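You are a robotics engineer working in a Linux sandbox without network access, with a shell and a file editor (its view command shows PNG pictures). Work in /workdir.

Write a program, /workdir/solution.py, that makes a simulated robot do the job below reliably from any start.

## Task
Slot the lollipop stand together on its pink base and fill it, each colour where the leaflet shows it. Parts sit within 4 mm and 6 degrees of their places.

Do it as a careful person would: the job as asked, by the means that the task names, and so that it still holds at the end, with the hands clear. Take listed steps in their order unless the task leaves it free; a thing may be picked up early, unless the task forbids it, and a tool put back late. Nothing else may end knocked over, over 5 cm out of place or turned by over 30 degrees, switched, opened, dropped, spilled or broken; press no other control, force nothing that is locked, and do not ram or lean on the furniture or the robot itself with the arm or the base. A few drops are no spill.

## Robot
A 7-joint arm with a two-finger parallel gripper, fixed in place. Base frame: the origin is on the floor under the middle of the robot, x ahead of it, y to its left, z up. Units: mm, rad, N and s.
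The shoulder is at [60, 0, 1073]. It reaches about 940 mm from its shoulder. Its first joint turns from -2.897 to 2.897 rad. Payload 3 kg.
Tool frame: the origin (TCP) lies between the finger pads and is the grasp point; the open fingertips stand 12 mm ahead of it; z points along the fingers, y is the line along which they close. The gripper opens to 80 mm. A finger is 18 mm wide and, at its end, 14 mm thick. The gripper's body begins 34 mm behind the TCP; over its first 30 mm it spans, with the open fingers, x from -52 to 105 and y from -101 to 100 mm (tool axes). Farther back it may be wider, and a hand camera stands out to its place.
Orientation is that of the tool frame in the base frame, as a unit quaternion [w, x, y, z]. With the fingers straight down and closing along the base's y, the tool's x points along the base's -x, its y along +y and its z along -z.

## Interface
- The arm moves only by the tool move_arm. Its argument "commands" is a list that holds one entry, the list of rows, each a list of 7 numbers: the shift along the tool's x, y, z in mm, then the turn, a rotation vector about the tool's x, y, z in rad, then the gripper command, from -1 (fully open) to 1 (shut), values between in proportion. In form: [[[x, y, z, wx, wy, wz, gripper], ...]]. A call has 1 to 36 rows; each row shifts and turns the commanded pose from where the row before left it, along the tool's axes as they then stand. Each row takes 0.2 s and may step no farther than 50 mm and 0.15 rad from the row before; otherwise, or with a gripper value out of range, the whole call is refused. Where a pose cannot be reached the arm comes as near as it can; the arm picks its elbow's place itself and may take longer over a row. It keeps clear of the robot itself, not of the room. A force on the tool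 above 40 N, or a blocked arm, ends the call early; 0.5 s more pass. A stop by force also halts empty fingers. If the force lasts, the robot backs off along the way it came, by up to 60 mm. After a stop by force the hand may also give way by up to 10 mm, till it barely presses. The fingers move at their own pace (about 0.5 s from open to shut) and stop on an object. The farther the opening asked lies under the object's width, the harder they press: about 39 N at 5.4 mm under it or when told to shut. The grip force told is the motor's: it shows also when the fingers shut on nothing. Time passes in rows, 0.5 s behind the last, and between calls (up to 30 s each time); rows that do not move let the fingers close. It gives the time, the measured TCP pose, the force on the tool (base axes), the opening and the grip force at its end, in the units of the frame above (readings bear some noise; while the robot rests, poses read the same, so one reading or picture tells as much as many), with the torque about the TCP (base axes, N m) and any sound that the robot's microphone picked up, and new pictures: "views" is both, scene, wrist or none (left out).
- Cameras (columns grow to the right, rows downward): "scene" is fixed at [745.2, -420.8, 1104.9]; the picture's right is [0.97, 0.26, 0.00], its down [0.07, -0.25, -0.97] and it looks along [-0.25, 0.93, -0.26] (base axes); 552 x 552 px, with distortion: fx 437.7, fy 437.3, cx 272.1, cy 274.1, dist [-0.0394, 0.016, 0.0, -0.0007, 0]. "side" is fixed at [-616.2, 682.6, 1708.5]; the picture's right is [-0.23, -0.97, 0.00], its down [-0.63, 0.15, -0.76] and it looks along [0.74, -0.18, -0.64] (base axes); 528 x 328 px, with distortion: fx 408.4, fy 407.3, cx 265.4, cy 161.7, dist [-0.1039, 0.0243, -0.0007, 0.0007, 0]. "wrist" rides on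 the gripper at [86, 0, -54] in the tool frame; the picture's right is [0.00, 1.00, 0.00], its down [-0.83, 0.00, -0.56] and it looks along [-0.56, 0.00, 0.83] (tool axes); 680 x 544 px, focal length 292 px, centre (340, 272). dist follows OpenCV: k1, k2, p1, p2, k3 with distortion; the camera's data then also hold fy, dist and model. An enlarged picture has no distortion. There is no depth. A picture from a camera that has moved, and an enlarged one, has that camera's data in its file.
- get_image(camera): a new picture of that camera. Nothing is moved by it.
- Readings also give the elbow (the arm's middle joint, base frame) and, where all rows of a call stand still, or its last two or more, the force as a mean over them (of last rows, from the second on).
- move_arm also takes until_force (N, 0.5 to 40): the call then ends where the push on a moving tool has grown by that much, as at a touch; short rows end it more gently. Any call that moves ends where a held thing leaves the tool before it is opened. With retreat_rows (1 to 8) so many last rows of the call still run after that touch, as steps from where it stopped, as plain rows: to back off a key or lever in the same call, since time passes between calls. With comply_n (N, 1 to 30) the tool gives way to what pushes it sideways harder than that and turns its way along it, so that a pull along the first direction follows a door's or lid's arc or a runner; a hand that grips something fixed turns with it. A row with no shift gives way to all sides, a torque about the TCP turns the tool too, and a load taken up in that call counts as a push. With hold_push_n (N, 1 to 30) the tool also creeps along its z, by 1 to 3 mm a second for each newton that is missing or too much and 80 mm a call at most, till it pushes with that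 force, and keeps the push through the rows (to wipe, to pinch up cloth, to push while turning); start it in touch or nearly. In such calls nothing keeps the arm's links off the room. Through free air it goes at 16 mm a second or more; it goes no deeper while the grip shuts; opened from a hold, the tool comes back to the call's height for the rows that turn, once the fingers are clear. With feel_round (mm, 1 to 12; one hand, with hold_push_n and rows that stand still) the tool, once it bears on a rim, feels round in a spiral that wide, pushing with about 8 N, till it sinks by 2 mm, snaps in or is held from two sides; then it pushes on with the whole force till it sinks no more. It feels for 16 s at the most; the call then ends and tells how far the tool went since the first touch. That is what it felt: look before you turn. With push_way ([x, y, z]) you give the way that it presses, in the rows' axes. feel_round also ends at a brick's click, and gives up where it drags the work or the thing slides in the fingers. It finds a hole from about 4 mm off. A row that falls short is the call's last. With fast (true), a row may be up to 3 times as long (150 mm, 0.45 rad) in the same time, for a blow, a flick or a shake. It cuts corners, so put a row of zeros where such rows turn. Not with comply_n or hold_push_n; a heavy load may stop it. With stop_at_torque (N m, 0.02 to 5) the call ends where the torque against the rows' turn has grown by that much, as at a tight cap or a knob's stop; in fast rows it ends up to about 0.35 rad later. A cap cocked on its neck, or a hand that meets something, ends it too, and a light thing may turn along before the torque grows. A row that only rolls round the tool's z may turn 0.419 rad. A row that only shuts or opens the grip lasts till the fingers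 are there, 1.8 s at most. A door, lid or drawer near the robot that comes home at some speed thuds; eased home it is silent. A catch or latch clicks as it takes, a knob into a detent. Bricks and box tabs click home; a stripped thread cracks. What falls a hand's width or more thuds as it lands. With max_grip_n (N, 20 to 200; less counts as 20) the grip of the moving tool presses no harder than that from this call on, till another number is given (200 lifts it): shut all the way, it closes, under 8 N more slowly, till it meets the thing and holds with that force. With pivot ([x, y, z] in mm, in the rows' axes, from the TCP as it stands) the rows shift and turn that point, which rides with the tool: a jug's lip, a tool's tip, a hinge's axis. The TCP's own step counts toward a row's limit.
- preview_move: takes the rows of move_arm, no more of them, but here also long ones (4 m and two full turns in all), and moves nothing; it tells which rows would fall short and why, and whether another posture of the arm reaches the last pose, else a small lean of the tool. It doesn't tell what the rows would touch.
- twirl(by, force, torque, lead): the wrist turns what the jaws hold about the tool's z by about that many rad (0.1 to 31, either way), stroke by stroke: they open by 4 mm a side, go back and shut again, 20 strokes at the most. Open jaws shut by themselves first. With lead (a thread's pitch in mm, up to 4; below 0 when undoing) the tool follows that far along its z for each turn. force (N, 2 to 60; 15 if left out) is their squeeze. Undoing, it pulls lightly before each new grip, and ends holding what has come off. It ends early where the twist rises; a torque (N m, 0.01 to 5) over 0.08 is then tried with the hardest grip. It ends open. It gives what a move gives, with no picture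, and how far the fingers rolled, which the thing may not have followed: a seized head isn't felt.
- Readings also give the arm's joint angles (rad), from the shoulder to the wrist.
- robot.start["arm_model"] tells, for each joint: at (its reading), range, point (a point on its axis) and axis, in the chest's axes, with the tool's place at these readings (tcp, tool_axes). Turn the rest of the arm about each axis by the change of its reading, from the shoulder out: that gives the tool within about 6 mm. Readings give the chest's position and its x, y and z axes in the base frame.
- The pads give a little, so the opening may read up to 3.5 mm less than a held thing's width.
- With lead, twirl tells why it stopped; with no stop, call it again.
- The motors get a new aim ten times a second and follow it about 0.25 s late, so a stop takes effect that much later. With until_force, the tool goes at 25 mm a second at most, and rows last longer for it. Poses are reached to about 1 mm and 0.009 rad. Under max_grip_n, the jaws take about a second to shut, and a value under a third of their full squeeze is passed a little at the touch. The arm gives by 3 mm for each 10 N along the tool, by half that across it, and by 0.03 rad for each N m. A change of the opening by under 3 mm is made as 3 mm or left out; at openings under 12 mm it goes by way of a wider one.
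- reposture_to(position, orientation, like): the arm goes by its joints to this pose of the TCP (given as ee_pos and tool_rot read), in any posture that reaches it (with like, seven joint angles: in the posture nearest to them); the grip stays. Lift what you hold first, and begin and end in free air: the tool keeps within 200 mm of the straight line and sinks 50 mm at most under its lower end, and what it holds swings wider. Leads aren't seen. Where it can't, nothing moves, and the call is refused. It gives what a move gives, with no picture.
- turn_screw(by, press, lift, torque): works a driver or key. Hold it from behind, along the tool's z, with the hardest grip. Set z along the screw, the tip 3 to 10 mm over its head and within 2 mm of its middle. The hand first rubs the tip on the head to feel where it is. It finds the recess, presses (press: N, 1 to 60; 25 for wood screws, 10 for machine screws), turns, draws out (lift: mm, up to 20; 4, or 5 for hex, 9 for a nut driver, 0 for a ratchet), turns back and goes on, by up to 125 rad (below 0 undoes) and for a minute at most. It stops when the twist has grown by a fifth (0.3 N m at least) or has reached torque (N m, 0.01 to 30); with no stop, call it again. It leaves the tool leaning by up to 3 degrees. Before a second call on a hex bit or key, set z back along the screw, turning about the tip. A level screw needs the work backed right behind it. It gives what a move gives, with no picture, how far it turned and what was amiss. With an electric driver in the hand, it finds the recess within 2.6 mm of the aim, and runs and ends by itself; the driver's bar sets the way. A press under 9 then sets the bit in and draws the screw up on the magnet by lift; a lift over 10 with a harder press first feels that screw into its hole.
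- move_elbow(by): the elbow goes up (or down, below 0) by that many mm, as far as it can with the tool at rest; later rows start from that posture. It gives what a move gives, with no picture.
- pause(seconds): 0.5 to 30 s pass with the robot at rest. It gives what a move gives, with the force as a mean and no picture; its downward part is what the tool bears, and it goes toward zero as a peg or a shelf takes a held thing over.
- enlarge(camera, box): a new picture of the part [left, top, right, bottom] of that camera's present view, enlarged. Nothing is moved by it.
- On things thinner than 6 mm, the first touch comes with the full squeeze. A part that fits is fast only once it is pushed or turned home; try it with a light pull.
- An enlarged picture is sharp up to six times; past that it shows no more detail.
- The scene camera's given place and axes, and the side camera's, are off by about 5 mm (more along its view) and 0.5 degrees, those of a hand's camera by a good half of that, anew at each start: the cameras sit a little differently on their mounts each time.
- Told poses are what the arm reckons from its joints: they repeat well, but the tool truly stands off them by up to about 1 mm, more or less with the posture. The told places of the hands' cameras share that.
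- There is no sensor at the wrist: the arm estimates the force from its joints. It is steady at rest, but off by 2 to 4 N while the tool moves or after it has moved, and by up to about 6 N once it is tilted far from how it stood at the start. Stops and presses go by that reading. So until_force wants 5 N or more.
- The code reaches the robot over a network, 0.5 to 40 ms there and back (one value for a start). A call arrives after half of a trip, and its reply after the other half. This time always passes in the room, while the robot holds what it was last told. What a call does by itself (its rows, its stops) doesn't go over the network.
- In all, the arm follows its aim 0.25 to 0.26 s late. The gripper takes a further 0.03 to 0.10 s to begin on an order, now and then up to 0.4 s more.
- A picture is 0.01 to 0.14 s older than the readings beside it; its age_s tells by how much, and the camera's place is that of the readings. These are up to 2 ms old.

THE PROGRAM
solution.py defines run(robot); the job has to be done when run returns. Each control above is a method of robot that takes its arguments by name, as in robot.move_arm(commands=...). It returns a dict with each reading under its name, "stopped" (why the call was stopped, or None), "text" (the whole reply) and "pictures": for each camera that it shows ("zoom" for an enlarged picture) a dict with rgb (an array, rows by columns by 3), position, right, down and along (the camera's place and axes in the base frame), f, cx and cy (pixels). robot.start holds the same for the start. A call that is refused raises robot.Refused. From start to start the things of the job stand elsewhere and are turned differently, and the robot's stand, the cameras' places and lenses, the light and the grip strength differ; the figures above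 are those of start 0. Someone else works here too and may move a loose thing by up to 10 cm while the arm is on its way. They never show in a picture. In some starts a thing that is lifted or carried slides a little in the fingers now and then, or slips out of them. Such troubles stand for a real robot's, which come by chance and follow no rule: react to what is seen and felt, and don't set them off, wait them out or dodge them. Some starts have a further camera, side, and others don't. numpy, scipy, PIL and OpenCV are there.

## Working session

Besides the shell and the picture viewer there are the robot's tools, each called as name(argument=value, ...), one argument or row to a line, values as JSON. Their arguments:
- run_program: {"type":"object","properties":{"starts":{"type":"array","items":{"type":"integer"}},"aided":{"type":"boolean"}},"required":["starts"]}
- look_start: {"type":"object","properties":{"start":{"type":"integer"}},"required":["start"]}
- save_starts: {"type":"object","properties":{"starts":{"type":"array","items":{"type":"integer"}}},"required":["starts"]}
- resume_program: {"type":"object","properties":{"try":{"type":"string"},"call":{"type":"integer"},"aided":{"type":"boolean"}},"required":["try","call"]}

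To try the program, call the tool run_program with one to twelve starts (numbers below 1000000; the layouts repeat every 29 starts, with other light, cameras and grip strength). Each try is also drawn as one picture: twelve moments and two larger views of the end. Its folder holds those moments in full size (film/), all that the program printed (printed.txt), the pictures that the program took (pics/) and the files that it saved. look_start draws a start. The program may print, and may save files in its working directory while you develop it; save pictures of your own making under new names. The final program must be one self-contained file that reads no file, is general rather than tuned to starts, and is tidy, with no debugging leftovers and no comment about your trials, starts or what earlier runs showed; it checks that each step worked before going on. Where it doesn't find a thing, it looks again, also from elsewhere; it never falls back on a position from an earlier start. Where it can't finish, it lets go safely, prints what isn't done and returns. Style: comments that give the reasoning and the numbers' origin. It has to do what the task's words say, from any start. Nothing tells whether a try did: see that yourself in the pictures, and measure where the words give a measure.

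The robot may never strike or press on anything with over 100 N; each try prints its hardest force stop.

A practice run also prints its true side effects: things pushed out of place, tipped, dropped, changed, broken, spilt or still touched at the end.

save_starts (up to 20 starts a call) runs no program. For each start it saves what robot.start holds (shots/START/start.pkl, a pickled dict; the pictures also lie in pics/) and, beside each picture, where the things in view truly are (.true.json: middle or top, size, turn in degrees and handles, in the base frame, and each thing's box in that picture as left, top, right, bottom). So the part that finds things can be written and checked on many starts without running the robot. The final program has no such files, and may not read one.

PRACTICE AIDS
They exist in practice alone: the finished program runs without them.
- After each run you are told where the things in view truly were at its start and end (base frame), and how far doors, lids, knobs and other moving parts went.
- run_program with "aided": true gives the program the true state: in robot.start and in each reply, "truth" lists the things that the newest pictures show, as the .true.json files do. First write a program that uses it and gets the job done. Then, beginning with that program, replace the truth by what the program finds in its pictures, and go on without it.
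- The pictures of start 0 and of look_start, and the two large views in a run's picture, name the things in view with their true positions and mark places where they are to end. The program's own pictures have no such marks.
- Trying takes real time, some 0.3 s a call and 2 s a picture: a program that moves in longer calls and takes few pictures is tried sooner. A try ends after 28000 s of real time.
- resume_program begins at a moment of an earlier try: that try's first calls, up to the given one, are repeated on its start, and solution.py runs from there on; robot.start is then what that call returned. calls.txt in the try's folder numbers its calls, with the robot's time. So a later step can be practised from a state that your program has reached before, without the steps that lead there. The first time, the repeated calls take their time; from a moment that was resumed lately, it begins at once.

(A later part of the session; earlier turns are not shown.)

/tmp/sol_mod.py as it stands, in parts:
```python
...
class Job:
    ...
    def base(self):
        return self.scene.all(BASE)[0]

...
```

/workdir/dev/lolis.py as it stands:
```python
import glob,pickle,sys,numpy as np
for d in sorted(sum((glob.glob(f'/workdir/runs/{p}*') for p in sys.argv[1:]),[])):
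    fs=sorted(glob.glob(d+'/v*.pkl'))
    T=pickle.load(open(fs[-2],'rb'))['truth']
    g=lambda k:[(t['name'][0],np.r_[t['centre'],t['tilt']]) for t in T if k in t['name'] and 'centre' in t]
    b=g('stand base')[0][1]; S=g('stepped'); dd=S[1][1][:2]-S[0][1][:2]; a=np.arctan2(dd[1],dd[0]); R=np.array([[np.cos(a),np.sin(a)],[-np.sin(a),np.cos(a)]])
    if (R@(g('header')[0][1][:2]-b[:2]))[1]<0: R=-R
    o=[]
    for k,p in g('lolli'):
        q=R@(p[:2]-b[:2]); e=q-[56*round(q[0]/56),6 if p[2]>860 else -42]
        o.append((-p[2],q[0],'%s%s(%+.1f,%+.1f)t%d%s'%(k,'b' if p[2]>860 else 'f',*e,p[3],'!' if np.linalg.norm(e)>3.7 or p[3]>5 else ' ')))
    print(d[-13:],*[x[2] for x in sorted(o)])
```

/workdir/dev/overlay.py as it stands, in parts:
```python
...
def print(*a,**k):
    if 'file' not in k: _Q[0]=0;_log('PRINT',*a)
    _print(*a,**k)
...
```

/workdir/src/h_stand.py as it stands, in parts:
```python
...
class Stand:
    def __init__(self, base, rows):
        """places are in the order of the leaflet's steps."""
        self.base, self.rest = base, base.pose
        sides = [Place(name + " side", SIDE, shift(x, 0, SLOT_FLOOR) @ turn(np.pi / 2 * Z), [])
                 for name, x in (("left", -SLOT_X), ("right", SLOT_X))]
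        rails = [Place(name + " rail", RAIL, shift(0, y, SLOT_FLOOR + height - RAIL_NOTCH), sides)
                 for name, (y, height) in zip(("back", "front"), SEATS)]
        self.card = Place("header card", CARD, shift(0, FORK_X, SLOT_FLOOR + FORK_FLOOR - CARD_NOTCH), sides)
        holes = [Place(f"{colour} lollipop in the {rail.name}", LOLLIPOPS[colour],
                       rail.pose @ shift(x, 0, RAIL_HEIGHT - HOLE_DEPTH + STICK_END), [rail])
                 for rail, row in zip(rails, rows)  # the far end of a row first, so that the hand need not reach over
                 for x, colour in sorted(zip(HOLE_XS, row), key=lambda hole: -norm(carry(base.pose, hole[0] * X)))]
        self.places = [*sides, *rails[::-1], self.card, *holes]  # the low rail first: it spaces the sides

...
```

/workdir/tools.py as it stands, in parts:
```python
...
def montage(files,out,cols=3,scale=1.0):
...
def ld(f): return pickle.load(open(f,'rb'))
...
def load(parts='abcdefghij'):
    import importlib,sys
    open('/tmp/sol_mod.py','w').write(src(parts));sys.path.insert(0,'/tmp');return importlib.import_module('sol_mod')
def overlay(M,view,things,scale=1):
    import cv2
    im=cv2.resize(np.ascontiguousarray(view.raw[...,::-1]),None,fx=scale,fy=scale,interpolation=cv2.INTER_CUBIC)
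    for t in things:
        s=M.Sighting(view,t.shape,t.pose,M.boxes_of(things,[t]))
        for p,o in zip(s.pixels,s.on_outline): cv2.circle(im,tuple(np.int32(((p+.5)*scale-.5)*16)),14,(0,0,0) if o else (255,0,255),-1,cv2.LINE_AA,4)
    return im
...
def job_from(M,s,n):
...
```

run_program(
  starts=[5031,5030,5033,5038,5040,5045,5017,5023],
  aided=true,
)

```text
start 5031: the program ran to its end; ended at 1129 s after 716 calls; force stops 0; side effects: none; picture: runs/066_start5031/film.png
truly, at the start (base frame, mm): stand base middle [482.0, 356.0, 752.0], turned -41.0 degrees; stepped side middle [267.0, 599.0, 833.0], turned -58.0 degrees; stepped side middle [346.0, 555.0, 833.0], turned 122.0 degrees; drilled rail middle [204.0, 459.0, 751.0], turned 142.0 degrees; drilled rail middle [364.0, 220.0, 751.0], turned -53.0 degrees; header card middle [250.0, 542.0, 792.0], turned -58.0 degrees; red lollipop middle [810.0, 112.0, 748.0], turned 101.0 degrees; yellow lollipop middle [682.0, 302.0, 748.0], turned -30.0 degrees; green lollipop middle [535.0, 53.0, 748.0], turned 176.0 degrees; green lollipop middle [610.0, 56.0, 748.0], turned -140.0 degrees; red lollipop middle [757.0, 211.0, 748.0], turned 133.0 degrees; yellow lollipop middle [494.0, 146.0, 748.0], turned -42.0 degrees; drilled block middle [643.0, 148.0, 754.0], turned -45.0 degrees
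truly, at the end (base frame, mm): stand base middle [482.0, 357.0, 752.0], turned -41.0 degrees; stepped side middle [413.0, 417.0, 837.0], turned 49.0 degrees; stepped side middle [553.0, 297.0, 837.0], turned 49.0 degrees; drilled rail middle [456.0, 325.0, 796.0], turned -41.0 degrees; drilled rail middle [487.0, 362.0, 841.0], turned 139.0 degrees; header card middle [514.0, 393.0, 934.0], turned 139.0 degrees; red lollipop middle [485.0, 360.0, 881.0], turned 114.0 degrees; yellow lollipop middle [455.0, 323.0, 836.0], turned 145.0 degrees; green lollipop middle [496.0, 286.0, 836.0], turned 155.0 degrees; green lollipop middle [443.0, 396.0, 881.0], turned 157.0 degrees; red lollipop middle [412.0, 360.0, 836.0], turned 117.0 degrees; yellow lollipop middle [528.0, 323.0, 881.0], turned 131.0 degrees; drilled block middle [643.0, 148.0, 754.0], turned -45.0 degrees
Trying again: the side has slipped out
Trying again: there is no clear way
Trying again: there is no clear way
t 1128.5 calls 716 pics 204 cpu 168

start 5030: the program ran to its end; ended at 704 s after 500 calls; force stops 0; side effects: none; picture: runs/066_start5030/film.png
truly, at the start (base frame, mm): stand base middle [357.0, 498.0, 752.0], turned 32.0 degrees; stepped side middle [169.0, 735.0, 833.0], turned -19.0 degrees; stepped side middle [259.0, 750.0, 833.0], turned 161.0 degrees; drilled rail middle [98.0, 617.0, 751.0], turned 135.0 degrees; drilled rail middle [217.0, 359.0, 751.0], turned 120.0 degrees; header card middle [192.0, 680.0, 792.0], turned -19.0 degrees; red lollipop middle [689.0, 177.0, 748.0], turned 116.0 degrees; yellow lollipop middle [594.0, 476.0, 748.0], turned -126.0 degrees; green lollipop middle [715.0, 338.0, 748.0], turned 55.0 degrees;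 green lollipop middle [416.0, 258.0, 748.0], turned 36.0 degrees; red lollipop middle [571.0, 374.0, 748.0], turned -154.0 degrees; yellow lollipop middle [432.0, 173.0, 748.0], turned -105.0 degrees; panel holder middle [207.0, 722.0, 753.0], turned -19.0 degrees
truly, at the end (base frame, mm): stand base middle [357.0, 498.0, 752.0], turned 32.0 degrees; stepped side middle [279.0, 449.0, 837.0], turned 122.0 degrees; stepped side middle [434.0, 548.0, 837.0], turned 122.0 degrees; drilled rail middle [353.0, 504.0, 841.0], turned 32.0 degrees; drilled rail middle [379.0, 463.0, 796.0], turned 33.0 degrees; header card middle [331.0, 540.0, 934.0], turned -148.0 degrees; red lollipop middle [333.0, 430.0, 836.0], turned 169.0 degrees; yellow lollipop middle [402.0, 532.0, 881.0], turned -141.0 degrees; green lollipop middle [308.0, 472.0, 881.0], turned 169.0 degrees; green lollipop middle [427.0, 491.0, 836.0], turned -144.0 degrees; red lollipop middle [354.0, 501.0, 881.0], turned -179.0 degrees; yellow lollipop middle [380.0, 460.0, 836.0], turned 168.0 degrees; drilled block middle [537.0, 255.0, 754.0], turned -45.0 degrees
t 704.0 calls 500 pics 157 cpu 107

start 5033: the program ran to its end; ended at 890 s after 592 calls; force stops 0; side effects: none; picture: runs/066_start5033/film.png
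truly, at the start (base frame, mm): stand base middle [436.0, 566.0, 752.0], turned 44.0 degrees; stepped side middle [204.0, 715.0, 833.0], turned -11.0 degrees; stepped side middle [291.0, 743.0, 833.0], turned 169.0 degrees; drilled rail middle [86.0, 620.0, 751.0], turned -49.0 degrees; drilled rail middle [306.0, 355.0, 751.0], turned -44.0 degrees; header card middle [234.0, 664.0, 792.0], turned -11.0 degrees; red lollipop middle [540.0, 401.0, 748.0], turned -58.0 degrees; yellow lollipop middle [650.0, 184.0, 748.0], turned 145.0 degrees; green lollipop middle [445.0, 283.0, 748.0], turned -137.0 degrees; green lollipop middle [435.0, 220.0, 748.0], turned -122.0 degrees; red lollipop middle [551.0, 142.0, 748.0], turned 174.0 degrees; yellow lollipop middle [719.0, 190.0, 748.0], turned 90.0 degrees
truly, at the end (base frame, mm): stand base middle [436.0, 566.0, 752.0], turned 44.0 degrees; stepped side middle [369.0, 503.0, 837.0], turned 134.0 degrees; stepped side middle [502.0, 630.0, 837.0], turned 134.0 degrees; drilled rail middle [431.0, 571.0, 841.0], turned -136.0 degrees; drilled rail middle [464.0, 537.0, 796.0], turned -136.0 degrees; header card middle [402.0, 601.0, 934.0], turned 44.0 degrees; red lollipop middle [432.0, 569.0, 881.0], turned -109.0 degrees; yellow lollipop middle [474.0, 608.0, 881.0], turned -57.0 degrees; green lollipop middle [393.0, 531.0, 881.0], turned -165.0 degrees; green lollipop middle [506.0, 572.0, 836.0], turned -165.0 degrees; red lollipop middle [426.0, 495.0, 836.0], turned -177.0 degrees; yellow lollipop middle [466.0, 534.0, 836.0], turned -137.0 degrees; drilled block middle [573.0, 290.0, 754.0], turned -45.0 degrees; leaflet middle [810.0, 383.0, 873.0], turned -46.0 degrees
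Trying again: the red lollipop had to be pushed into the open
Trying again: the card has slid in the fingers
t 889.9 calls 592 pics 177 cpu 148

start 5038: the program ran to its end; ended at 1068 s after 701 calls; force stops 0; side effects: none; picture: runs/066_start5038/film.png
truly, at the start (base frame, mm): stand base middle [518.0, 457.0, 752.0], turned -31.0 degrees; stepped side middle [324.0, 719.0, 833.0], turned -63.0 degrees; stepped side middle [400.0, 669.0, 833.0], turned 117.0 degrees; drilled rail middle [220.0, 510.0, 751.0], turned -51.0 degrees; drilled rail middle [466.0, 285.0, 751.0], turned -52.0 degrees; header card middle [304.0, 664.0, 792.0], turned -63.0 degrees; red lollipop middle [746.0, 398.0, 748.0], turned 66.0 degrees; yellow lollipop middle [832.0, 304.0, 748.0], turned 31.0 degrees; green lollipop middle [755.0, 311.0, 748.0], turned 37.0 degrees; green lollipop middle [624.0, 182.0, 748.0], turned 32.0 degrees; red lollipop middle [699.0, 99.0, 748.0], turned 114.0 degrees; yellow lollipop middle [539.0, 130.0, 745.0], turned 120.0 degrees; drilled block middle [679.0, 255.0, 754.0], turned -45.0 degrees
truly, at the end (base frame, mm): stand base middle [517.0, 461.0, 752.0], turned -29.0 degrees; stepped side middle [437.0, 506.0, 837.0], turned 61.0 degrees; stepped side middle [598.0, 417.0, 837.0], turned 61.0 degrees; drilled rail middle [521.0, 468.0, 841.0], turned -29.0 degrees; drilled rail middle [498.0, 425.0, 796.0], turned 151.0 degrees; header card middle [541.0, 504.0, 934.0], turned 151.0 degrees; red lollipop middle [519.0, 465.0, 881.0], turned 154.0 degrees; yellow lollipop middle [568.0, 438.0, 881.0], turned 166.0 degrees; green lollipop middle [546.0, 395.0, 836.0], turned 145.0 degrees; green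 lollipop middle [471.0, 492.0, 881.0], turned 138.0 degrees; red lollipop middle [449.0, 450.0, 836.0], turned 176.0 degrees; yellow lollipop middle [497.0, 423.0, 836.0], turned 125.0 degrees; drilled block middle [679.0, 255.0, 754.0], turned -45.0 degrees; leaflet middle [848.0, 549.0, 873.0], turned -55.0 degrees
Trying again: the header card does not sit right
Trying again: the arm was stopped on its way
t 1068.1 calls 701 pics 209 cpu 161

start 5040: the program ran to its end; ended at 786 s after 544 calls; force stops 0; side effects: none; picture: runs/066_start5040/film.png
truly, at the start (base frame, mm): stand base middle [466.0, 507.0, 752.0], turned 135.0 degrees; stepped side middle [245.0, 720.0, 833.0], turned -72.0 degrees; stepped side middle [311.0, 657.0, 833.0], turned 108.0 degrees; drilled rail middle [153.0, 557.0, 751.0], turned -37.0 degrees; drilled rail middle [408.0, 265.0, 751.0], turned 133.0 degrees; header card middle [215.0, 668.0, 792.0], turned -72.0 degrees; red lollipop middle [701.0, 330.0, 748.0], turned -92.0 degrees; yellow lollipop middle [679.0, 156.0, 748.0], turned 118.0 degrees; green lollipop middle [740.0, 292.0, 748.0], turned -98.0 degrees; green lollipop middle [790.0, 187.0, 748.0], turned 176.0 degrees; red lollipop middle [661.0, 87.0, 748.0], turned -73.0 degrees; yellow lollipop middle [667.0, 244.0, 793.0], turned -45.0 degrees; drilled block middle [601.0, 267.0, 754.0], turned -45.0 degrees
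truly, at the end (base frame, mm): stand base middle [466.0, 508.0, 752.0], turned 135.0 degrees; stepped side middle [402.0, 573.0, 837.0], turned 45.0 degrees; stepped side middle [531.0, 443.0, 837.0], turned 45.0 degrees; drilled rail middle [471.0, 512.0, 841.0], turned 135.0 degrees; drilled rail middle [437.0, 479.0, 796.0], turned 135.0 degrees; header card middle [501.0, 542.0, 934.0], turned -45.0 degrees; red lollipop middle [396.0, 516.0, 836.0], turned 105.0 degrees; yellow lollipop middle [436.0, 476.0, 836.0], turned 177.0 degrees; green lollipop middle [429.0, 550.0, 881.0], turned 146.0 degrees; green lollipop middle [475.0, 436.0, 836.0], turned 152.0 degrees; red lollipop middle [469.0, 510.0, 881.0], turned 139.0 degrees; yellow lollipop middle [509.0, 470.0, 881.0], turned -30.0 degrees; drilled block middle [601.0, 267.0, 754.0], turned -45.0 degrees; leaflet middle [821.0, 466.0, 873.0], turned -53.0 degrees
t 786.0 calls 544 pics 163 cpu 108

start 5045: the program ran to its end; ended at 705 s after 471 calls; force stops 0; side effects: none; picture: runs/066_start5045/film.png
truly, at the start (base frame, mm): stand base middle [524.0, 568.0, 752.0], turned -137.0 degrees; stepped side middle [323.0, 743.0, 833.0], turned -22.0 degrees; stepped side middle [414.0, 754.0, 833.0], turned 158.0 degrees; drilled rail middle [223.0, 633.0, 751.0], turned 126.0 degrees; drilled rail middle [352.0, 371.0, 751.0], turned -45.0 degrees; header card middle [344.0, 687.0, 792.0], turned -22.0 degrees; red lollipop middle [666.0, 141.0, 748.0], turned 109.0 degrees; yellow lollipop middle [545.0, 399.0, 748.0], turned -62.0 degrees; green lollipop middle [537.0, 280.0, 748.0], turned 4.0 degrees; green lollipop middle [772.0, 235.0, 748.0], turned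 -39.0 degrees; red lollipop middle [498.0, 259.0, 748.0], turned -65.0 degrees; yellow lollipop middle [555.0, 236.0, 748.0], turned -61.0 degrees
truly, at the end (base frame, mm): stand base middle [524.0, 568.0, 752.0], turned -137.0 degrees; stepped side middle [457.0, 505.0, 837.0], turned 134.0 degrees; stepped side middle [590.0, 632.0, 837.0], turned 134.0 degrees; drilled rail middle [519.0, 574.0, 841.0], turned 44.0 degrees; drilled rail middle [552.0, 539.0, 796.0], turned -137.0 degrees; header card middle [491.0, 604.0, 934.0], turned -137.0 degrees; red lollipop middle [521.0, 571.0, 881.0], turned -134.0 degrees; yellow lollipop middle [554.0, 536.0, 836.0], turned -166.0 degrees; green lollipop middle [481.0, 533.0, 881.0], turned -142.0 degrees; green lollipop middle [595.0, 575.0, 836.0], turned -170.0 degrees; red lollipop middle [514.0, 498.0, 836.0], turned -165.0 degrees; yellow lollipop middle [562.0, 610.0, 881.0], turned 128.0 degrees; drilled block middle [643.0, 290.0, 754.0], turned -45.0 degrees; leaflet middle [872.0, 404.0, 873.0], turned -37.0 degrees
t 704.9 calls 471 pics 149 cpu 120

start 5017: the program ran to its end; ended at 756 s after 513 calls; force stops 0; side effects: none; picture: runs/066_start5017/film.png
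truly, at the start (base frame, mm): stand base middle [501.0, 665.0, 752.0], turned -142.0 degrees; stepped side middle [229.0, 790.0, 833.0], turned -31.0 degrees; stepped side middle [320.0, 787.0, 833.0], turned 149.0 degrees; drilled rail middle [182.0, 617.0, 751.0], turned -21.0 degrees; drilled rail middle [372.0, 390.0, 751.0], turned 115.0 degrees; header card middle [240.0, 732.0, 792.0], turned -31.0 degrees; red lollipop middle [503.0, 303.0, 748.0], turned -5.0 degrees; yellow lollipop middle [704.0, 412.0, 748.0], turned -129.0 degrees; green lollipop middle [438.0, 458.0, 748.0], turned -178.0 degrees; green lollipop middle [580.0, 201.0, 748.0], turned -98.0 degrees; red lollipop middle [597.0, 572.0, 748.0], turned 46.0 degrees; yellow lollipop middle [527.0, 427.0, 748.0], turned 100.0 degrees; panel holder middle [263.0, 770.0, 753.0], turned -31.0 degrees
truly, at the end (base frame, mm): stand base middle [501.0, 665.0, 752.0], turned -142.0 degrees; stepped side middle [429.0, 608.0, 837.0], turned 129.0 degrees; stepped side middle [572.0, 723.0, 837.0], turned 129.0 degrees; drilled rail middle [497.0, 671.0, 841.0], turned -142.0 degrees; drilled rail middle [526.0, 633.0, 796.0], turned 38.0 degrees; header card middle [471.0, 704.0, 934.0], turned 38.0 degrees; red lollipop middle [499.0, 669.0, 881.0], turned 180.0 degrees; yellow lollipop middle [529.0, 631.0, 836.0], turned 175.0 degrees; green lollipop middle [455.0, 634.0, 881.0], turned -180.0 degrees; green lollipop middle [572.0, 665.0, 836.0], turned -176.0 degrees; red lollipop middle [484.0, 596.0, 836.0], turned 166.0 degrees; yellow lollipop middle [542.0, 702.0, 881.0], turned -150.0 degrees; drilled block middle [608.0, 325.0, 754.0], turned -45.0 degrees; leaflet middle [874.0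, 514.0, 873.0], turned -51.0 degrees
t 755.9 calls 513 pics 159 cpu 121

start 5023: the program ran to its end; ended at 793 s after 546 calls; force stops 0; side effects: none; picture: runs/066_start5023/film.png
truly, at the start (base frame, mm): stand base middle [524.0, 496.0, 752.0], turned -38.0 degrees; stepped side middle [297.0, 711.0, 833.0], turned -20.0 degrees; stepped side middle [387.0, 724.0, 833.0], turned 160.0 degrees; drilled rail middle [194.0, 584.0, 751.0], turned 143.0 degrees; drilled rail middle [396.0, 430.0, 751.0], turned -49.0 degrees; header card middle [319.0, 655.0, 792.0], turned -20.0 degrees; red lollipop middle [680.0, 360.0, 748.0], turned -162.0 degrees; yellow lollipop middle [419.0, 290.0, 748.0], turned -61.0 degrees; green lollipop middle [575.0, 152.0, 748.0], turned -144.0 degrees; green lollipop middle [692.0, 69.0, 748.0], turned 128.0 degrees; red lollipop middle [538.0, 261.0, 748.0], turned -77.0 degrees; yellow lollipop middle [762.0, 422.0, 748.0], turned -123.0 degrees; panel holder middle [334.0, 697.0, 753.0], turned -20.0 degrees
truly, at the end (base frame, mm): stand base middle [524.0, 496.0, 752.0], turned -38.0 degrees; stepped side middle [452.0, 554.0, 837.0], turned 52.0 degrees; stepped side middle [597.0, 440.0, 837.0], turned 52.0 degrees; drilled rail middle [529.0, 502.0, 841.0], turned -38.0 degrees; drilled rail middle [499.0, 464.0, 796.0], turned 142.0 degrees; header card middle [554.0, 535.0, 934.0], turned 142.0 degrees; red lollipop middle [452.0, 497.0, 836.0], turned 122.0 degrees; yellow lollipop middle [497.0, 462.0, 836.0], turned -94.0 degrees; green lollipop middle [482.0, 535.0, 881.0], turned 104.0 degrees; green lollipop middle [541.0, 427.0, 836.0], turned -167.0 degrees; red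 lollipop middle [527.0, 500.0, 881.0], turned 112.0 degrees; yellow lollipop middle [571.0, 465.0, 881.0], turned -178.0 degrees; leaflet middle [838.0, 536.0, 873.0], turned -46.0 degrees; drilled block middle [679.0, 255.0, 754.0], turned -45.0 degrees
Trying again: the yellow lollipop has slipped out
t 792.6 calls 546 pics 170 cpu 130
```

```bash
cd /workdir; python3 dev/lolis.py 066; for d in runs/066_*; do echo "$d touchups $(grep -c TOUCHUP $d/log.txt) frame $(grep -c FRAME $d/log.txt)"; done; grep -E "TAKE|SEAT|TOUCH(UP|ED)|PRINT|REFUSED|FRAME|STRAIGHT|NOT SIT|LOOK" runs/066_start5038/log.txt | sed 's/lollipop in the //' | cut -c1-100; grep -B8 "was stopped" runs/066_start5038/log.txt | cut -c1-240
```

```text
066_start5017 gb(+0.7,-1.3)t5  rb(+0.9,-1.6)t5  yb(-0.9,-2.9)t5  rf(-0.5,-1.1)t5  yf(+0.5,-2.0)t5  gf(-0.7,-2.5)t5 
066_start5023 gb(-1.1,-1.3)t5  rb(-0.1,-1.0)t5  yb(+0.1,-1.3)t5  rf(-1.2,-1.7)t5  yf(-0.2,-1.4)t5  gf(+0.0,-1.7)t5 
066_start5030 gb(+0.7,-1.5)t5  rb(-0.9,-1.9)t5  yb(+0.2,-1.6)t5  rf(-0.8,-2.4)t5  yf(-1.1,-2.4)t5  gf(-0.8,-1.6)t5 
066_start5031 gb(+1.0,-1.8)t5  rb(+0.3,-1.8)t5  yb(+1.1,-1.9)t5  rf(+0.9,-1.3)t4  yf(+1.6,-1.4)t5  gf(+0.8,-2.8)t5 
066_start5033 gb(+0.7,-1.6)t5  rb(-0.8,-1.1)t5  yb(+0.5,-1.9)t5  rf(-0.3,-2.4)t5  yf(-0.4,-1.9)t5  gf(-1.2,-2.0)t5 
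066_start5038 gb(+0.7,-1.1)t5  rb(-0.2,-1.5)t5  yb(-0.2,-1.5)t5  rf(+1.8,-0.5)t4  yf(+0.9,-0.9)t5  gf(+1.3,-1.7)t5 
066_start5040 gb(+0.1,-2.7)t5  rb(+0.7,-2.5)t5  yb(+1.3,-2.2)t5  rf(+1.0,-2.1)t5  yf(+1.6,-1.8)t5  gf(+1.4,-2.3)t5 
066_start5045 gb(+0.7,-1.6)t5  rb(-0.1,-1.8)t5  yb(+0.5,-1.9)t5  rf(+0.4,-1.7)t5  yf(-0.4,-1.9)t5  gf(+0.2,-2.0)t5 
runs/066_start5017 touchups 4 frame 0
runs/066_start5023 touchups 2 frame 0
runs/066_start5030 touchups 3 frame 0
runs/066_start5031 touchups 0 frame 0
runs/066_start5033 touchups 2 frame 0
runs/066_start5038 touchups 2 frame 0
runs/066_start5040 touchups 2 frame 0
runs/066_start5045 touchups 2 frame 0
   30 c22  TAKE green lollipop [777.  284.6 753.5] cost 4.6 gap 40 rise 50 z [  0.   0. -10.] cpu 53
   93 c45  TAKE yellow lollipop [851.  275.9 754. ] cost 5.0 gap 40 rise 50 z [ 4.  -0.8 -9.1] cpu 5
  133 c70  TAKE red lollipop [776.8 382.3 754.1] cost 3.7 gap 40 rise 50 z [ 4.  -0.8 -9.1] cpu 72
  180 c93  TAKE side [326.6 719.4 745.9] cost 0.9 gap 47 rise 70 z [ -0.  -0. -10.] cpu 73
  197 c105 SEAT left side
  225 c122 TAKE side [402.7 668.5 745.9] cost 1.2 gap 47 rise 70 z [  0.  -0. -10.] cpu 80
  240 c133 SEAT right side
  260 c148 TAKE rail [467.7 284.5 740.5] cost 0.7 gap 44 rise 45 z [ -0.  -0. -10.] cpu 82
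  274 c159 SEAT front rail
  301 c176 TAKE rail [222.5 510.4 740.2] cost 0.7 gap 44 rise 45 z [  0.  -0. -10.] cpu 84
  321 c189 SEAT back rail
  346 c207 TAKE card [305.9 662.2 746.3] cost 0.9 gap 17 rise 65 z [ -0.1  -0.2 -10. ] cpu 86
  362 c219 SEAT header card
  418 c262   NOT SITTING header card
  431 c271   NOT SITTING header card
  452 c282   NOT SITTING header card
  452 c282 PRINT Trying again: the header card does not sit right
  452 c282 LOOK AGAIN
  471 c294   NOT SITTING header card
  604 c367 STRAIGHTEN left side
  615 c373 PRINT Trying again: the arm was stopped on its way
  615 c373 LOOK AGAIN
  663 c399 TAKE yellow lollipop [798.8   0.1 752.7] cost 1.2 gap 40 rise 50 z [ 4.9  3.2 -8.1] cpu 1
  689 c413 SEAT yellow back rail
  725 c441 TAKE red lollipop [791.2 129.2 752. ] cost 2.6 gap 40 rise 50 z [ 2.   4.1 -8.9] cpu 130
  746 c457 SEAT red back rail
  777 c483 TAKE green lollipop [640.5 153.  753.8] cost 1.7 gap 40 rise 50 z [-1.5  5.7 -8.1] cpu 13
  799 c500 SEAT green back rail
  829 c526 TAKE green lollipop [796.1  67.5 753.9] cost 1.7 gap 40 rise 50 z [ 5.3  2.4 -8.1] cpu 13
  851 c542 SEAT green front rail
  883 c570 TAKE yellow lollipop [566.1 145.9 754.1] cost 1.8 gap 40 rise 50 z [-3.8 -2.5 -8.9] cpu 1
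  899 c583 SEAT yellow front rail
  927 c608 TAKE red lollipop [730.5 109.4 753.6] cost 3.5 gap 40 rise 50 z [-3.6 -2.7 -8.9] cpu 145
  946 c623 SEAT red front rail
 1004 c664 TOUCHUP yellow back rail [ 4.1 -6.3] (6,)
 1026 c676 TOUCHED [-0.7 -6.6] (5,)
 1026 c676 TOUCHUP green back rail [-5.1 -6.2] (7,)
 1042 c686 TOUCHED [ 0.  -6.8] (5,)
 1068 c701 PRINT t 1068.1 calls 701 pics 209 cpu 161
  471 c294 found 14 missing ['card'] cpu 112
  499 c305 found 14 missing ['card'] cpu 113
  518 c317 found 14 missing ['card'] cpu 113
  541 c329 found 14 missing ['card'] cpu 114
  559 c341 found 14 missing ['card'] cpu 114
  578 c353 found 14 missing ['card'] cpu 115
  604 c367 found 14 missing ['card'] cpu 115
  604 c367 STRAIGHTEN left side
  615 c373 PRINT Trying again: the arm was stopped on its way
```

View /workdir/runs/066_start5038/film.png

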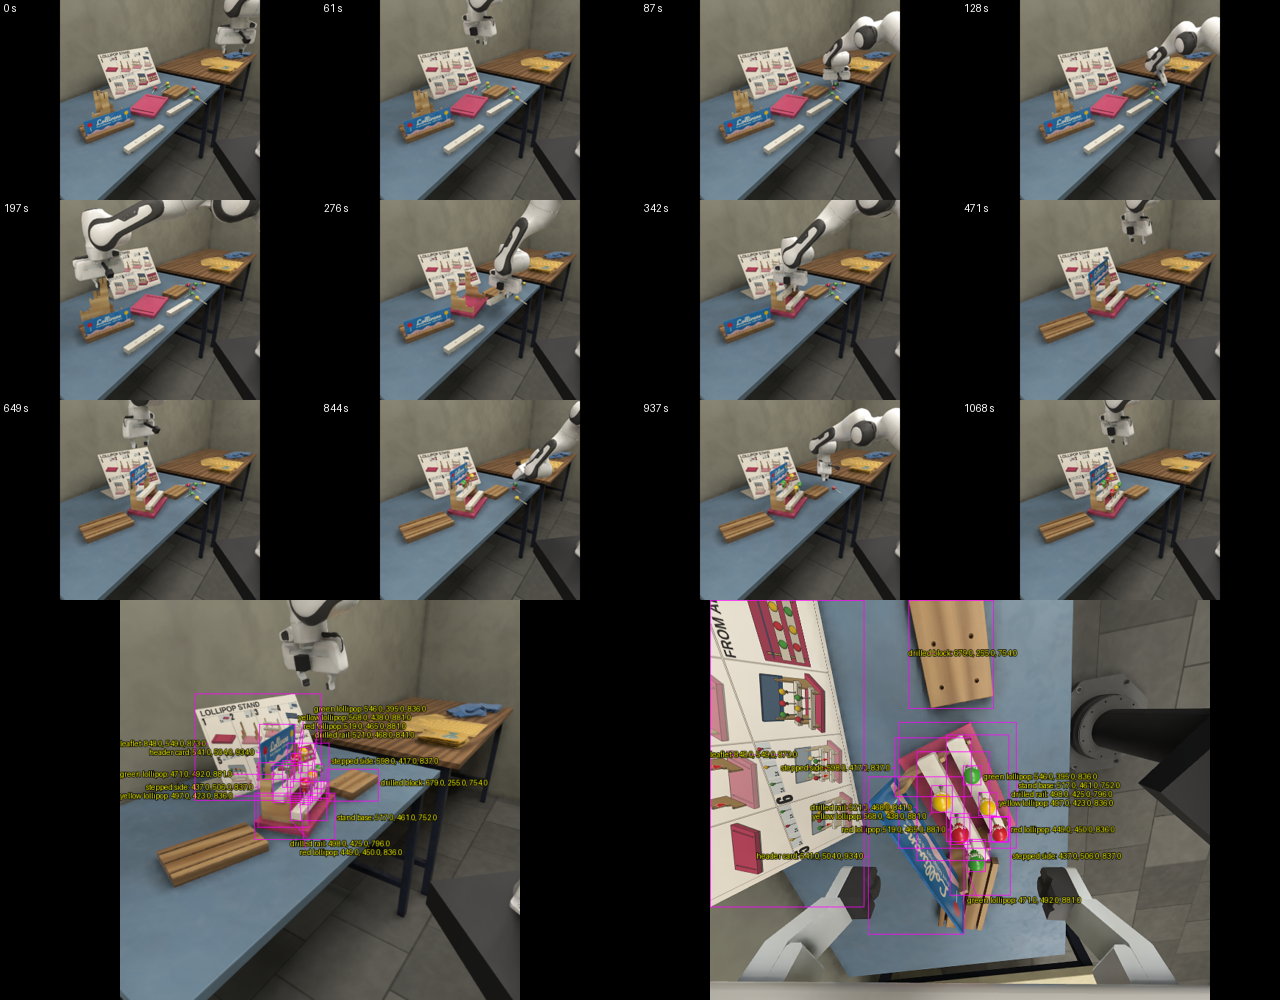

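```bash
cd /workdir && awk '$1>=346 && $1<=471' runs/066_start5038/log.txt | grep -v "fit \(yel\|gre\|red\|lea\|pan\|dri\)" | cut -c1-190; python3 - <<'E'
import sys; sys.path.insert(0,'/workdir')
from tools import *
d='/workdir/runs/066_start5038'
last=None
for n in range(55,112):
    D=ld(f'{d}/v{n:03d}.pkl')
    s=[(t['name'][:2],t['centre'],t['tilt']) for t in D['truth'] if t['name'][:4] in('head','step')]
    if s!=last and len(s)==3: print(n,s); last=s
E
```

```text
  346 c207     stand v [54] share 0.96 n 1105 d [-1.1  0.6 -0.3] l[-0.1 -0.1 -0. ]t0 r[-0.   0.1 -0. ]t0 f[0. 0. 0.]t0 b[0.1 0.  0. ]t0
  346 c207     fit rail 1 v [54] sup 1.00 col 1.00 n 241 d [0.1 0.1 0.1] [-0.1 -0.1 -0.2] err [0.6 0.7 0.2] 0
  346 c207 TAKE card [305.9 662.2 746.3] cost 0.9 gap 17 rise 65 z [ -0.1  -0.2 -10. ] cpu 86
  354 c213     fit card 1 v [55] sup 0.94 col 1.00 n 138 d [-0.9  0.5  0.1] [ 0.6 -0.4  0.2] err [ 1.4 -0.5  0.4] 0
  357 c215     fit card 1 v [56] sup 1.00 col 1.00 n 102 d [0.1 0.1 0.4] [-0.4 -0.2 -0. ] err [ 1.5 -0.4  0.9] 0
  362 c219     held card v 57 sup 1.00 first 1.00/1 slid [ 0.1 -0.4  0. ] [-0.8 -0.9  0.2] err [1.7 0.1 1.5] 1 op 2.7
  362 c219 SEAT header card
  374 c228     held card v 60 sup 0.75 first 0.44/49 slid [ 5.5  0.6 21.8] [-0.4 30.4 -0.8] err [ 1.1  0.7 -1.6] 31 op 2.7
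  383 c235     held card v 63 sup 0.75 first 0.48/2 slid [-1.2  0.4 -1.4] [ 0.  -0.1 -0.1] err [1.6 0.1 0.6] 1 op 2.7
  383 c235     stand v [61] share 0.90 n 781 d [-0.9  0.1 -0.3] l[-0.2 -0.2 -0. ]t0 r[ 0.  -0.1 -0. ]t0 f[0.1 0.  0. ]t0 b[ 0.3 -0.  -0. ]t0
  385 c237     held card v 64 sup 0.99 first 0.99/1 slid [-0.1 -0.2 -0. ] [0.  0.2 0.1] err [2.1 0.8 0.3] 1 op 2.7
  385 c237     stand v [64] share 0.96 n 812 d [-0.7  0.  -0.3] l[-0.2 -0.1 -0. ]t0 r[-0.  -0.1 -0. ]t0 f[ 0.1  0.1 -0.1]t0 b[ 0.3  0.1 -0. ]t0
  388 c239   hover 0 [-0.3 -0.6 41.5] [-0.3 -0.1 40.7] F [ 1.3  1.1 -0.9]
  392 c240    ! move_arm stopped in row 21: TOUCH {} [0.1, 0.8, 0.6] 2.7
  392 c243     held card v 67 sup 0.59 first 0.46/49 slid [-1.3 -0.2 -1.6] [ 0.1 -6.7 -0.2] err [1.  0.5 1. ] 7 op 2.7
  392 c243     stand v [65] share 0.94 n 769 d [ 1.5 -0.3 -0.1] l[ 3.  -0.2 -0.1]t4 r[ 1.1  0.1 -0. ]t2 f[-0.5  0.1 -0.1]t0 b[ 1.7  0.1 -0. ]t0
  392 c243   lower [ 2.1 -0.1  3.9] [ 0.9  0.4 25.5] F [-0.3  0.7  0.6]
  398 c248     held card v 70 sup 0.54 first 0.61/49 slid [ 0.8  0.2 -0.2] [-0.   0.3  0.2] err [1.4 1.2 1. ] 1 op 2.7
  398 c248     stand v [68] share 0.96 n 947 d [-1.2 -0.1 -0.4] l[ 0.3 -0.2 -0. ]t0 r[ 0.1 -0.1 -0. ]t0 f[ 0.3 -0.1  0. ]t0 b[ 0.2 -0.1 -0. ]t0
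  402 c250     held card v 71 sup 0.88 first 0.88/1 slid [-0.4  0.1 -0. ] [-0.1  0.  -0. ] err [1.3 0.4 1.7] 1 op 2.7
  402 c250     stand v [71] share 0.94 n 944 d [-1.1 -0.  -0.2] l[ 0.3 -0.2 -0. ]t0 r[ 0.  -0.1 -0. ]t0 f[ 0.2 -0.   0. ]t0 b[ 0.3 -0.  -0. ]t0
  403 c252     held card v 72 sup 0.90 first 0.90/1 slid [ 0.1 -0.3 -0. ] [0.1 0.  0. ] err [1.  0.9 1.1] 0 op 2.7
  403 c252     stand v [72] share 0.95 n 921 d [-1.4 -0.3 -0.5] l[ 0.3 -0.2 -0. ]t0 r[ 0.2 -0.1 -0. ]t0 f[ 0.3 -0.  -0. ]t0 b[ 0.3 -0.1 -0. ]t0
  405 c253   hover 1 [-1.   1.  40.9] [-1.  -0.4 40.9] F [0.3 0.6 0. ]
  409 c254    ! move_arm stopped in row 20: TOUCH {} [-0.5, 1.1, 1.9] 2.7
  409 c257     held card v 75 sup 0.56 first 0.56/49 slid [ 0. -0. -0.] [-0.  0.  0.] err [-2.2  2.9 -5. ] 7 op 2.7
  409 c257     stand v [73] share 0.96 n 853 d [-0.8 -0.1 -0.1] l[ 3.1 -0.2 -0.1]t3 r[ 1.9  0.1 -0. ]t2 f[ 1.5  0.1 -0. ]t0 b[ 3.4  0.2 -0. ]t0
  409 c257   lower [-7.7  0.9  7.7] [-7.7  0.1  9.2] F [-1.   0.7  1.9]
  413 c258 RELEASE [0.8 1.  1.4]
  418 c262     stand v [76] share 0.73 n 1153 d [-1.2  0.5 -0.3] l[-0.2  0.  -0. ]t4 r[-2.4 -0.  -0. ]t4 f[-1.9  0.  -0. ]t0 b[1.2 0.  0.1]t0
  418 c262     fit card 1 v [76] sup 0.09 col 1.00 n 157 d [-3.1 -0.4  0.5] [-1.8 -3.3 -0.8] err [10.4 -6.1 -2.2] 8
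  418 c262   NOT SITTING header card
  418 c262 INSPECT
  431 c271     stand v [77, 78, 79] share 0.89 n 4018 d [-0.4  0.   0.2] l[-2.3 -0.1 -0. ]t4 r[-4.5 -0.1 -0.2]t4 f[-1.7  0.2 -0. ]t0 b[0.9 0.2 0. ]t0
  431 c271     fit rail 1 v [77, 78, 79] sup 0.85 col 1.00 n 942 d [-0.2  0.4 -0.1] [ 0.5 -0.3 -0.2] err [ 1.6 -0.2  0.7] 0
  431 c271     fit rail 1 v [77, 78, 79] sup 0.92 col 0.98 n 837 d [-5.2  3.5 -0.2] [ 0.4 -0.3  0.1] err [ 2.4 -0.3  0.6] 0
  431 c271     fit card 1 v [77, 78, 79] sup 0.38 col 0.61 n 670 d [-1.6  0.8  2. ] [-2.5 -3.8  0.9] err [12.6 -5.3 -0.3] 8
  431 c271   NOT SITTING header card
  452 c282     fit card 1 v [77, 78, 79, 80, 81, 82] sup 0.44 col 0.61 n 1343 d [-3.   2.3  0.9] [-0.9 -1.3  2.4] err [11.2 -3.7 -1.4] 8
  452 c282   NOT SITTING header card
  452 c282 PRINT Trying again: the header card does not sit right
  452 c282 LOOK AGAIN
  471 c294     stand v [77, 78, 79, 83, 84, 85] share 0.91 n 7935 d [-0.1  0.2 -0.2] l[-4.5  0.  -0.2]t4 r[-4.5 -0.1 -0.2]t4 f[-1.9  0.2  0. ]t0 b[0.7 0.1 0. ]t0
  471 c294     fit card 1 v [77, 78, 79, 83, 84, 85] sup 0.38 col 0.75 n 1155 d [-3.1  0.7  0.4] [-0.1 -1.  -1.1] err [ 8.1 -3.  -1. ] 8
  471 c294     fit card 1 v [77, 78, 79, 83, 84, 85] sup 0.43 col 0.59 n 1200 d [-0.8  3.7  3.1] [ 0.4 -0.3  2.1] err [15.7 -3.6 -8.6] 8
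  471 c294   NOT SITTING header card
  471 c294 found 14 missing ['card'] cpu 112
55 [('st', [439.0, 504.0, 837.0], 0), ('st', [597.0, 410.0, 837.0], 0), ('he', [304.0, 664.0, 792.0], 0)]
57 [('st', [439.0, 504.0, 837.0], 0), ('st', [597.0, 410.0, 837.0], 0), ('he', [304.0, 664.0, 857.0], 1)]
58 [('st', [439.0, 504.0, 837.0], 0), ('st', [597.0, 410.0, 837.0], 0), ('he', [525.0, 510.0, 972.0], 31)]
61 [('st', [439.0, 504.0, 837.0], 0), ('st', [597.0, 410.0, 837.0], 0), ('he', [543.0, 499.0, 1010.0], 1)]
64 [('st', [439.0, 504.0, 837.0], 0), ('st', [597.0, 410.0, 837.0], 0), ('he', [541.0, 496.0, 974.0], 1)]
65 [('st', [443.0, 501.0, 838.0], 4), ('st', [601.0, 408.0, 837.0], 3), ('he', [545.0, 495.0, 948.0], 7)]
66 [('st', [443.0, 501.0, 838.0], 4), ('st', [600.0, 408.0, 837.0], 2), ('he', [545.0, 495.0, 948.0], 7)]
68 [('st', [439.0, 503.0, 837.0], 0), ('st', [597.0, 410.0, 837.0], 0), ('he', [547.0, 492.0, 975.0], 1)]
71 [('st', [439.0, 503.0, 837.0], 0), ('st', [597.0, 410.0, 837.0], 0), ('he', [542.0, 496.0, 973.0], 1)]
72 [('st', [439.0, 503.0, 837.0], 0), ('st', [597.0, 410.0, 837.0], 0), ('he', [542.0, 495.0, 974.0], 0)]
73 [('st', [443.0, 502.0, 838.0], 3), ('st', [600.0, 408.0, 837.0], 2), ('he', [544.0, 496.0, 948.0], 7)]
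76 [('st', [434.0, 507.0, 837.0], 4), ('st', [592.0, 413.0, 837.0], 4), ('he', [528.0, 505.0, 946.0], 8)]
104 [('st', [437.0, 506.0, 837.0], 0), ('st', [598.0, 418.0, 837.0], 0), ('he', [541.0, 504.0, 934.0], 0)]
```

```bash
cd /workdir && python3 - <<'E'
import sys; sys.path.insert(0,'/workdir')
from tools import *
import cv2
M=load()
from sol_mod import *
np.set_printoptions(precision=2,suppress=True,linewidth=200)
ims=[]
for n in (57,64,65,72,73,78):
    j,v,D=job_from(M,'066_start5038',n); ims.append(overlay(M,v,[j.held] if j.held else []))
    T=inv(j.base.pose)@D['tool']
    print(n,T[:3,3],T[:3,2],T[:3,0], 'tcp in card',inv(j.hold)[:3,3] if j.held else '',[(t['centre'],t['yaw'],t['foot_top_z']) for t in D['truth'] if t['name'][:4]=='head'])
montage(ims,'/workdir/v/m.png',3,0.8)
E
```

```text
57 [-256.2    45.99  139.2 ] [ 0.   -0.02 -1.  ] [ 0.85 -0.53  0.01] tcp in card [-39.47   0.11  66.05] [([304.0, 664.0, 857.0], -63.0, [811.0, 903.0])]
64 [-45.88  47.1  274.11] [ 0.49 -0.01 -0.87] [-0.87  0.01 -0.49] tcp in card [-45.79  -0.23  85.97] [([541.0, 496.0, 974.0], 148.0, [926.0, 1023.0])]
65 [-47.77  47.8  240.99] [ 0.5  -0.01 -0.87] [-0.87  0.   -0.5 ] tcp in card [-45.87  -0.05  85.91] [([545.0, 495.0, 948.0], 148.0, [890.0, 1007.0])]
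72 [-45.35  47.24 272.58] [ 0.4  -0.01 -0.92] [-0.92  0.01 -0.4 ] tcp in card [-46.02  -0.2   83.85] [([542.0, 495.0, 974.0], 148.0, [928.0, 1020.0])]
73 [-47.95  49.32 240.4 ] [ 0.4  -0.01 -0.91] [-0.91  0.01 -0.4 ] tcp in card [-45.96   0.13  83.87] [([544.0, 496.0, 948.0], 148.0, [888.0, 1007.0])]
78 [ -6.04 -23.77 363.19] [-0.12 -0.46 -0.88] [-0.22 -0.85  0.48] tcp in card  [([528.0, 505.0, 946.0], 148.0, [886.0, 1006.0])]
```

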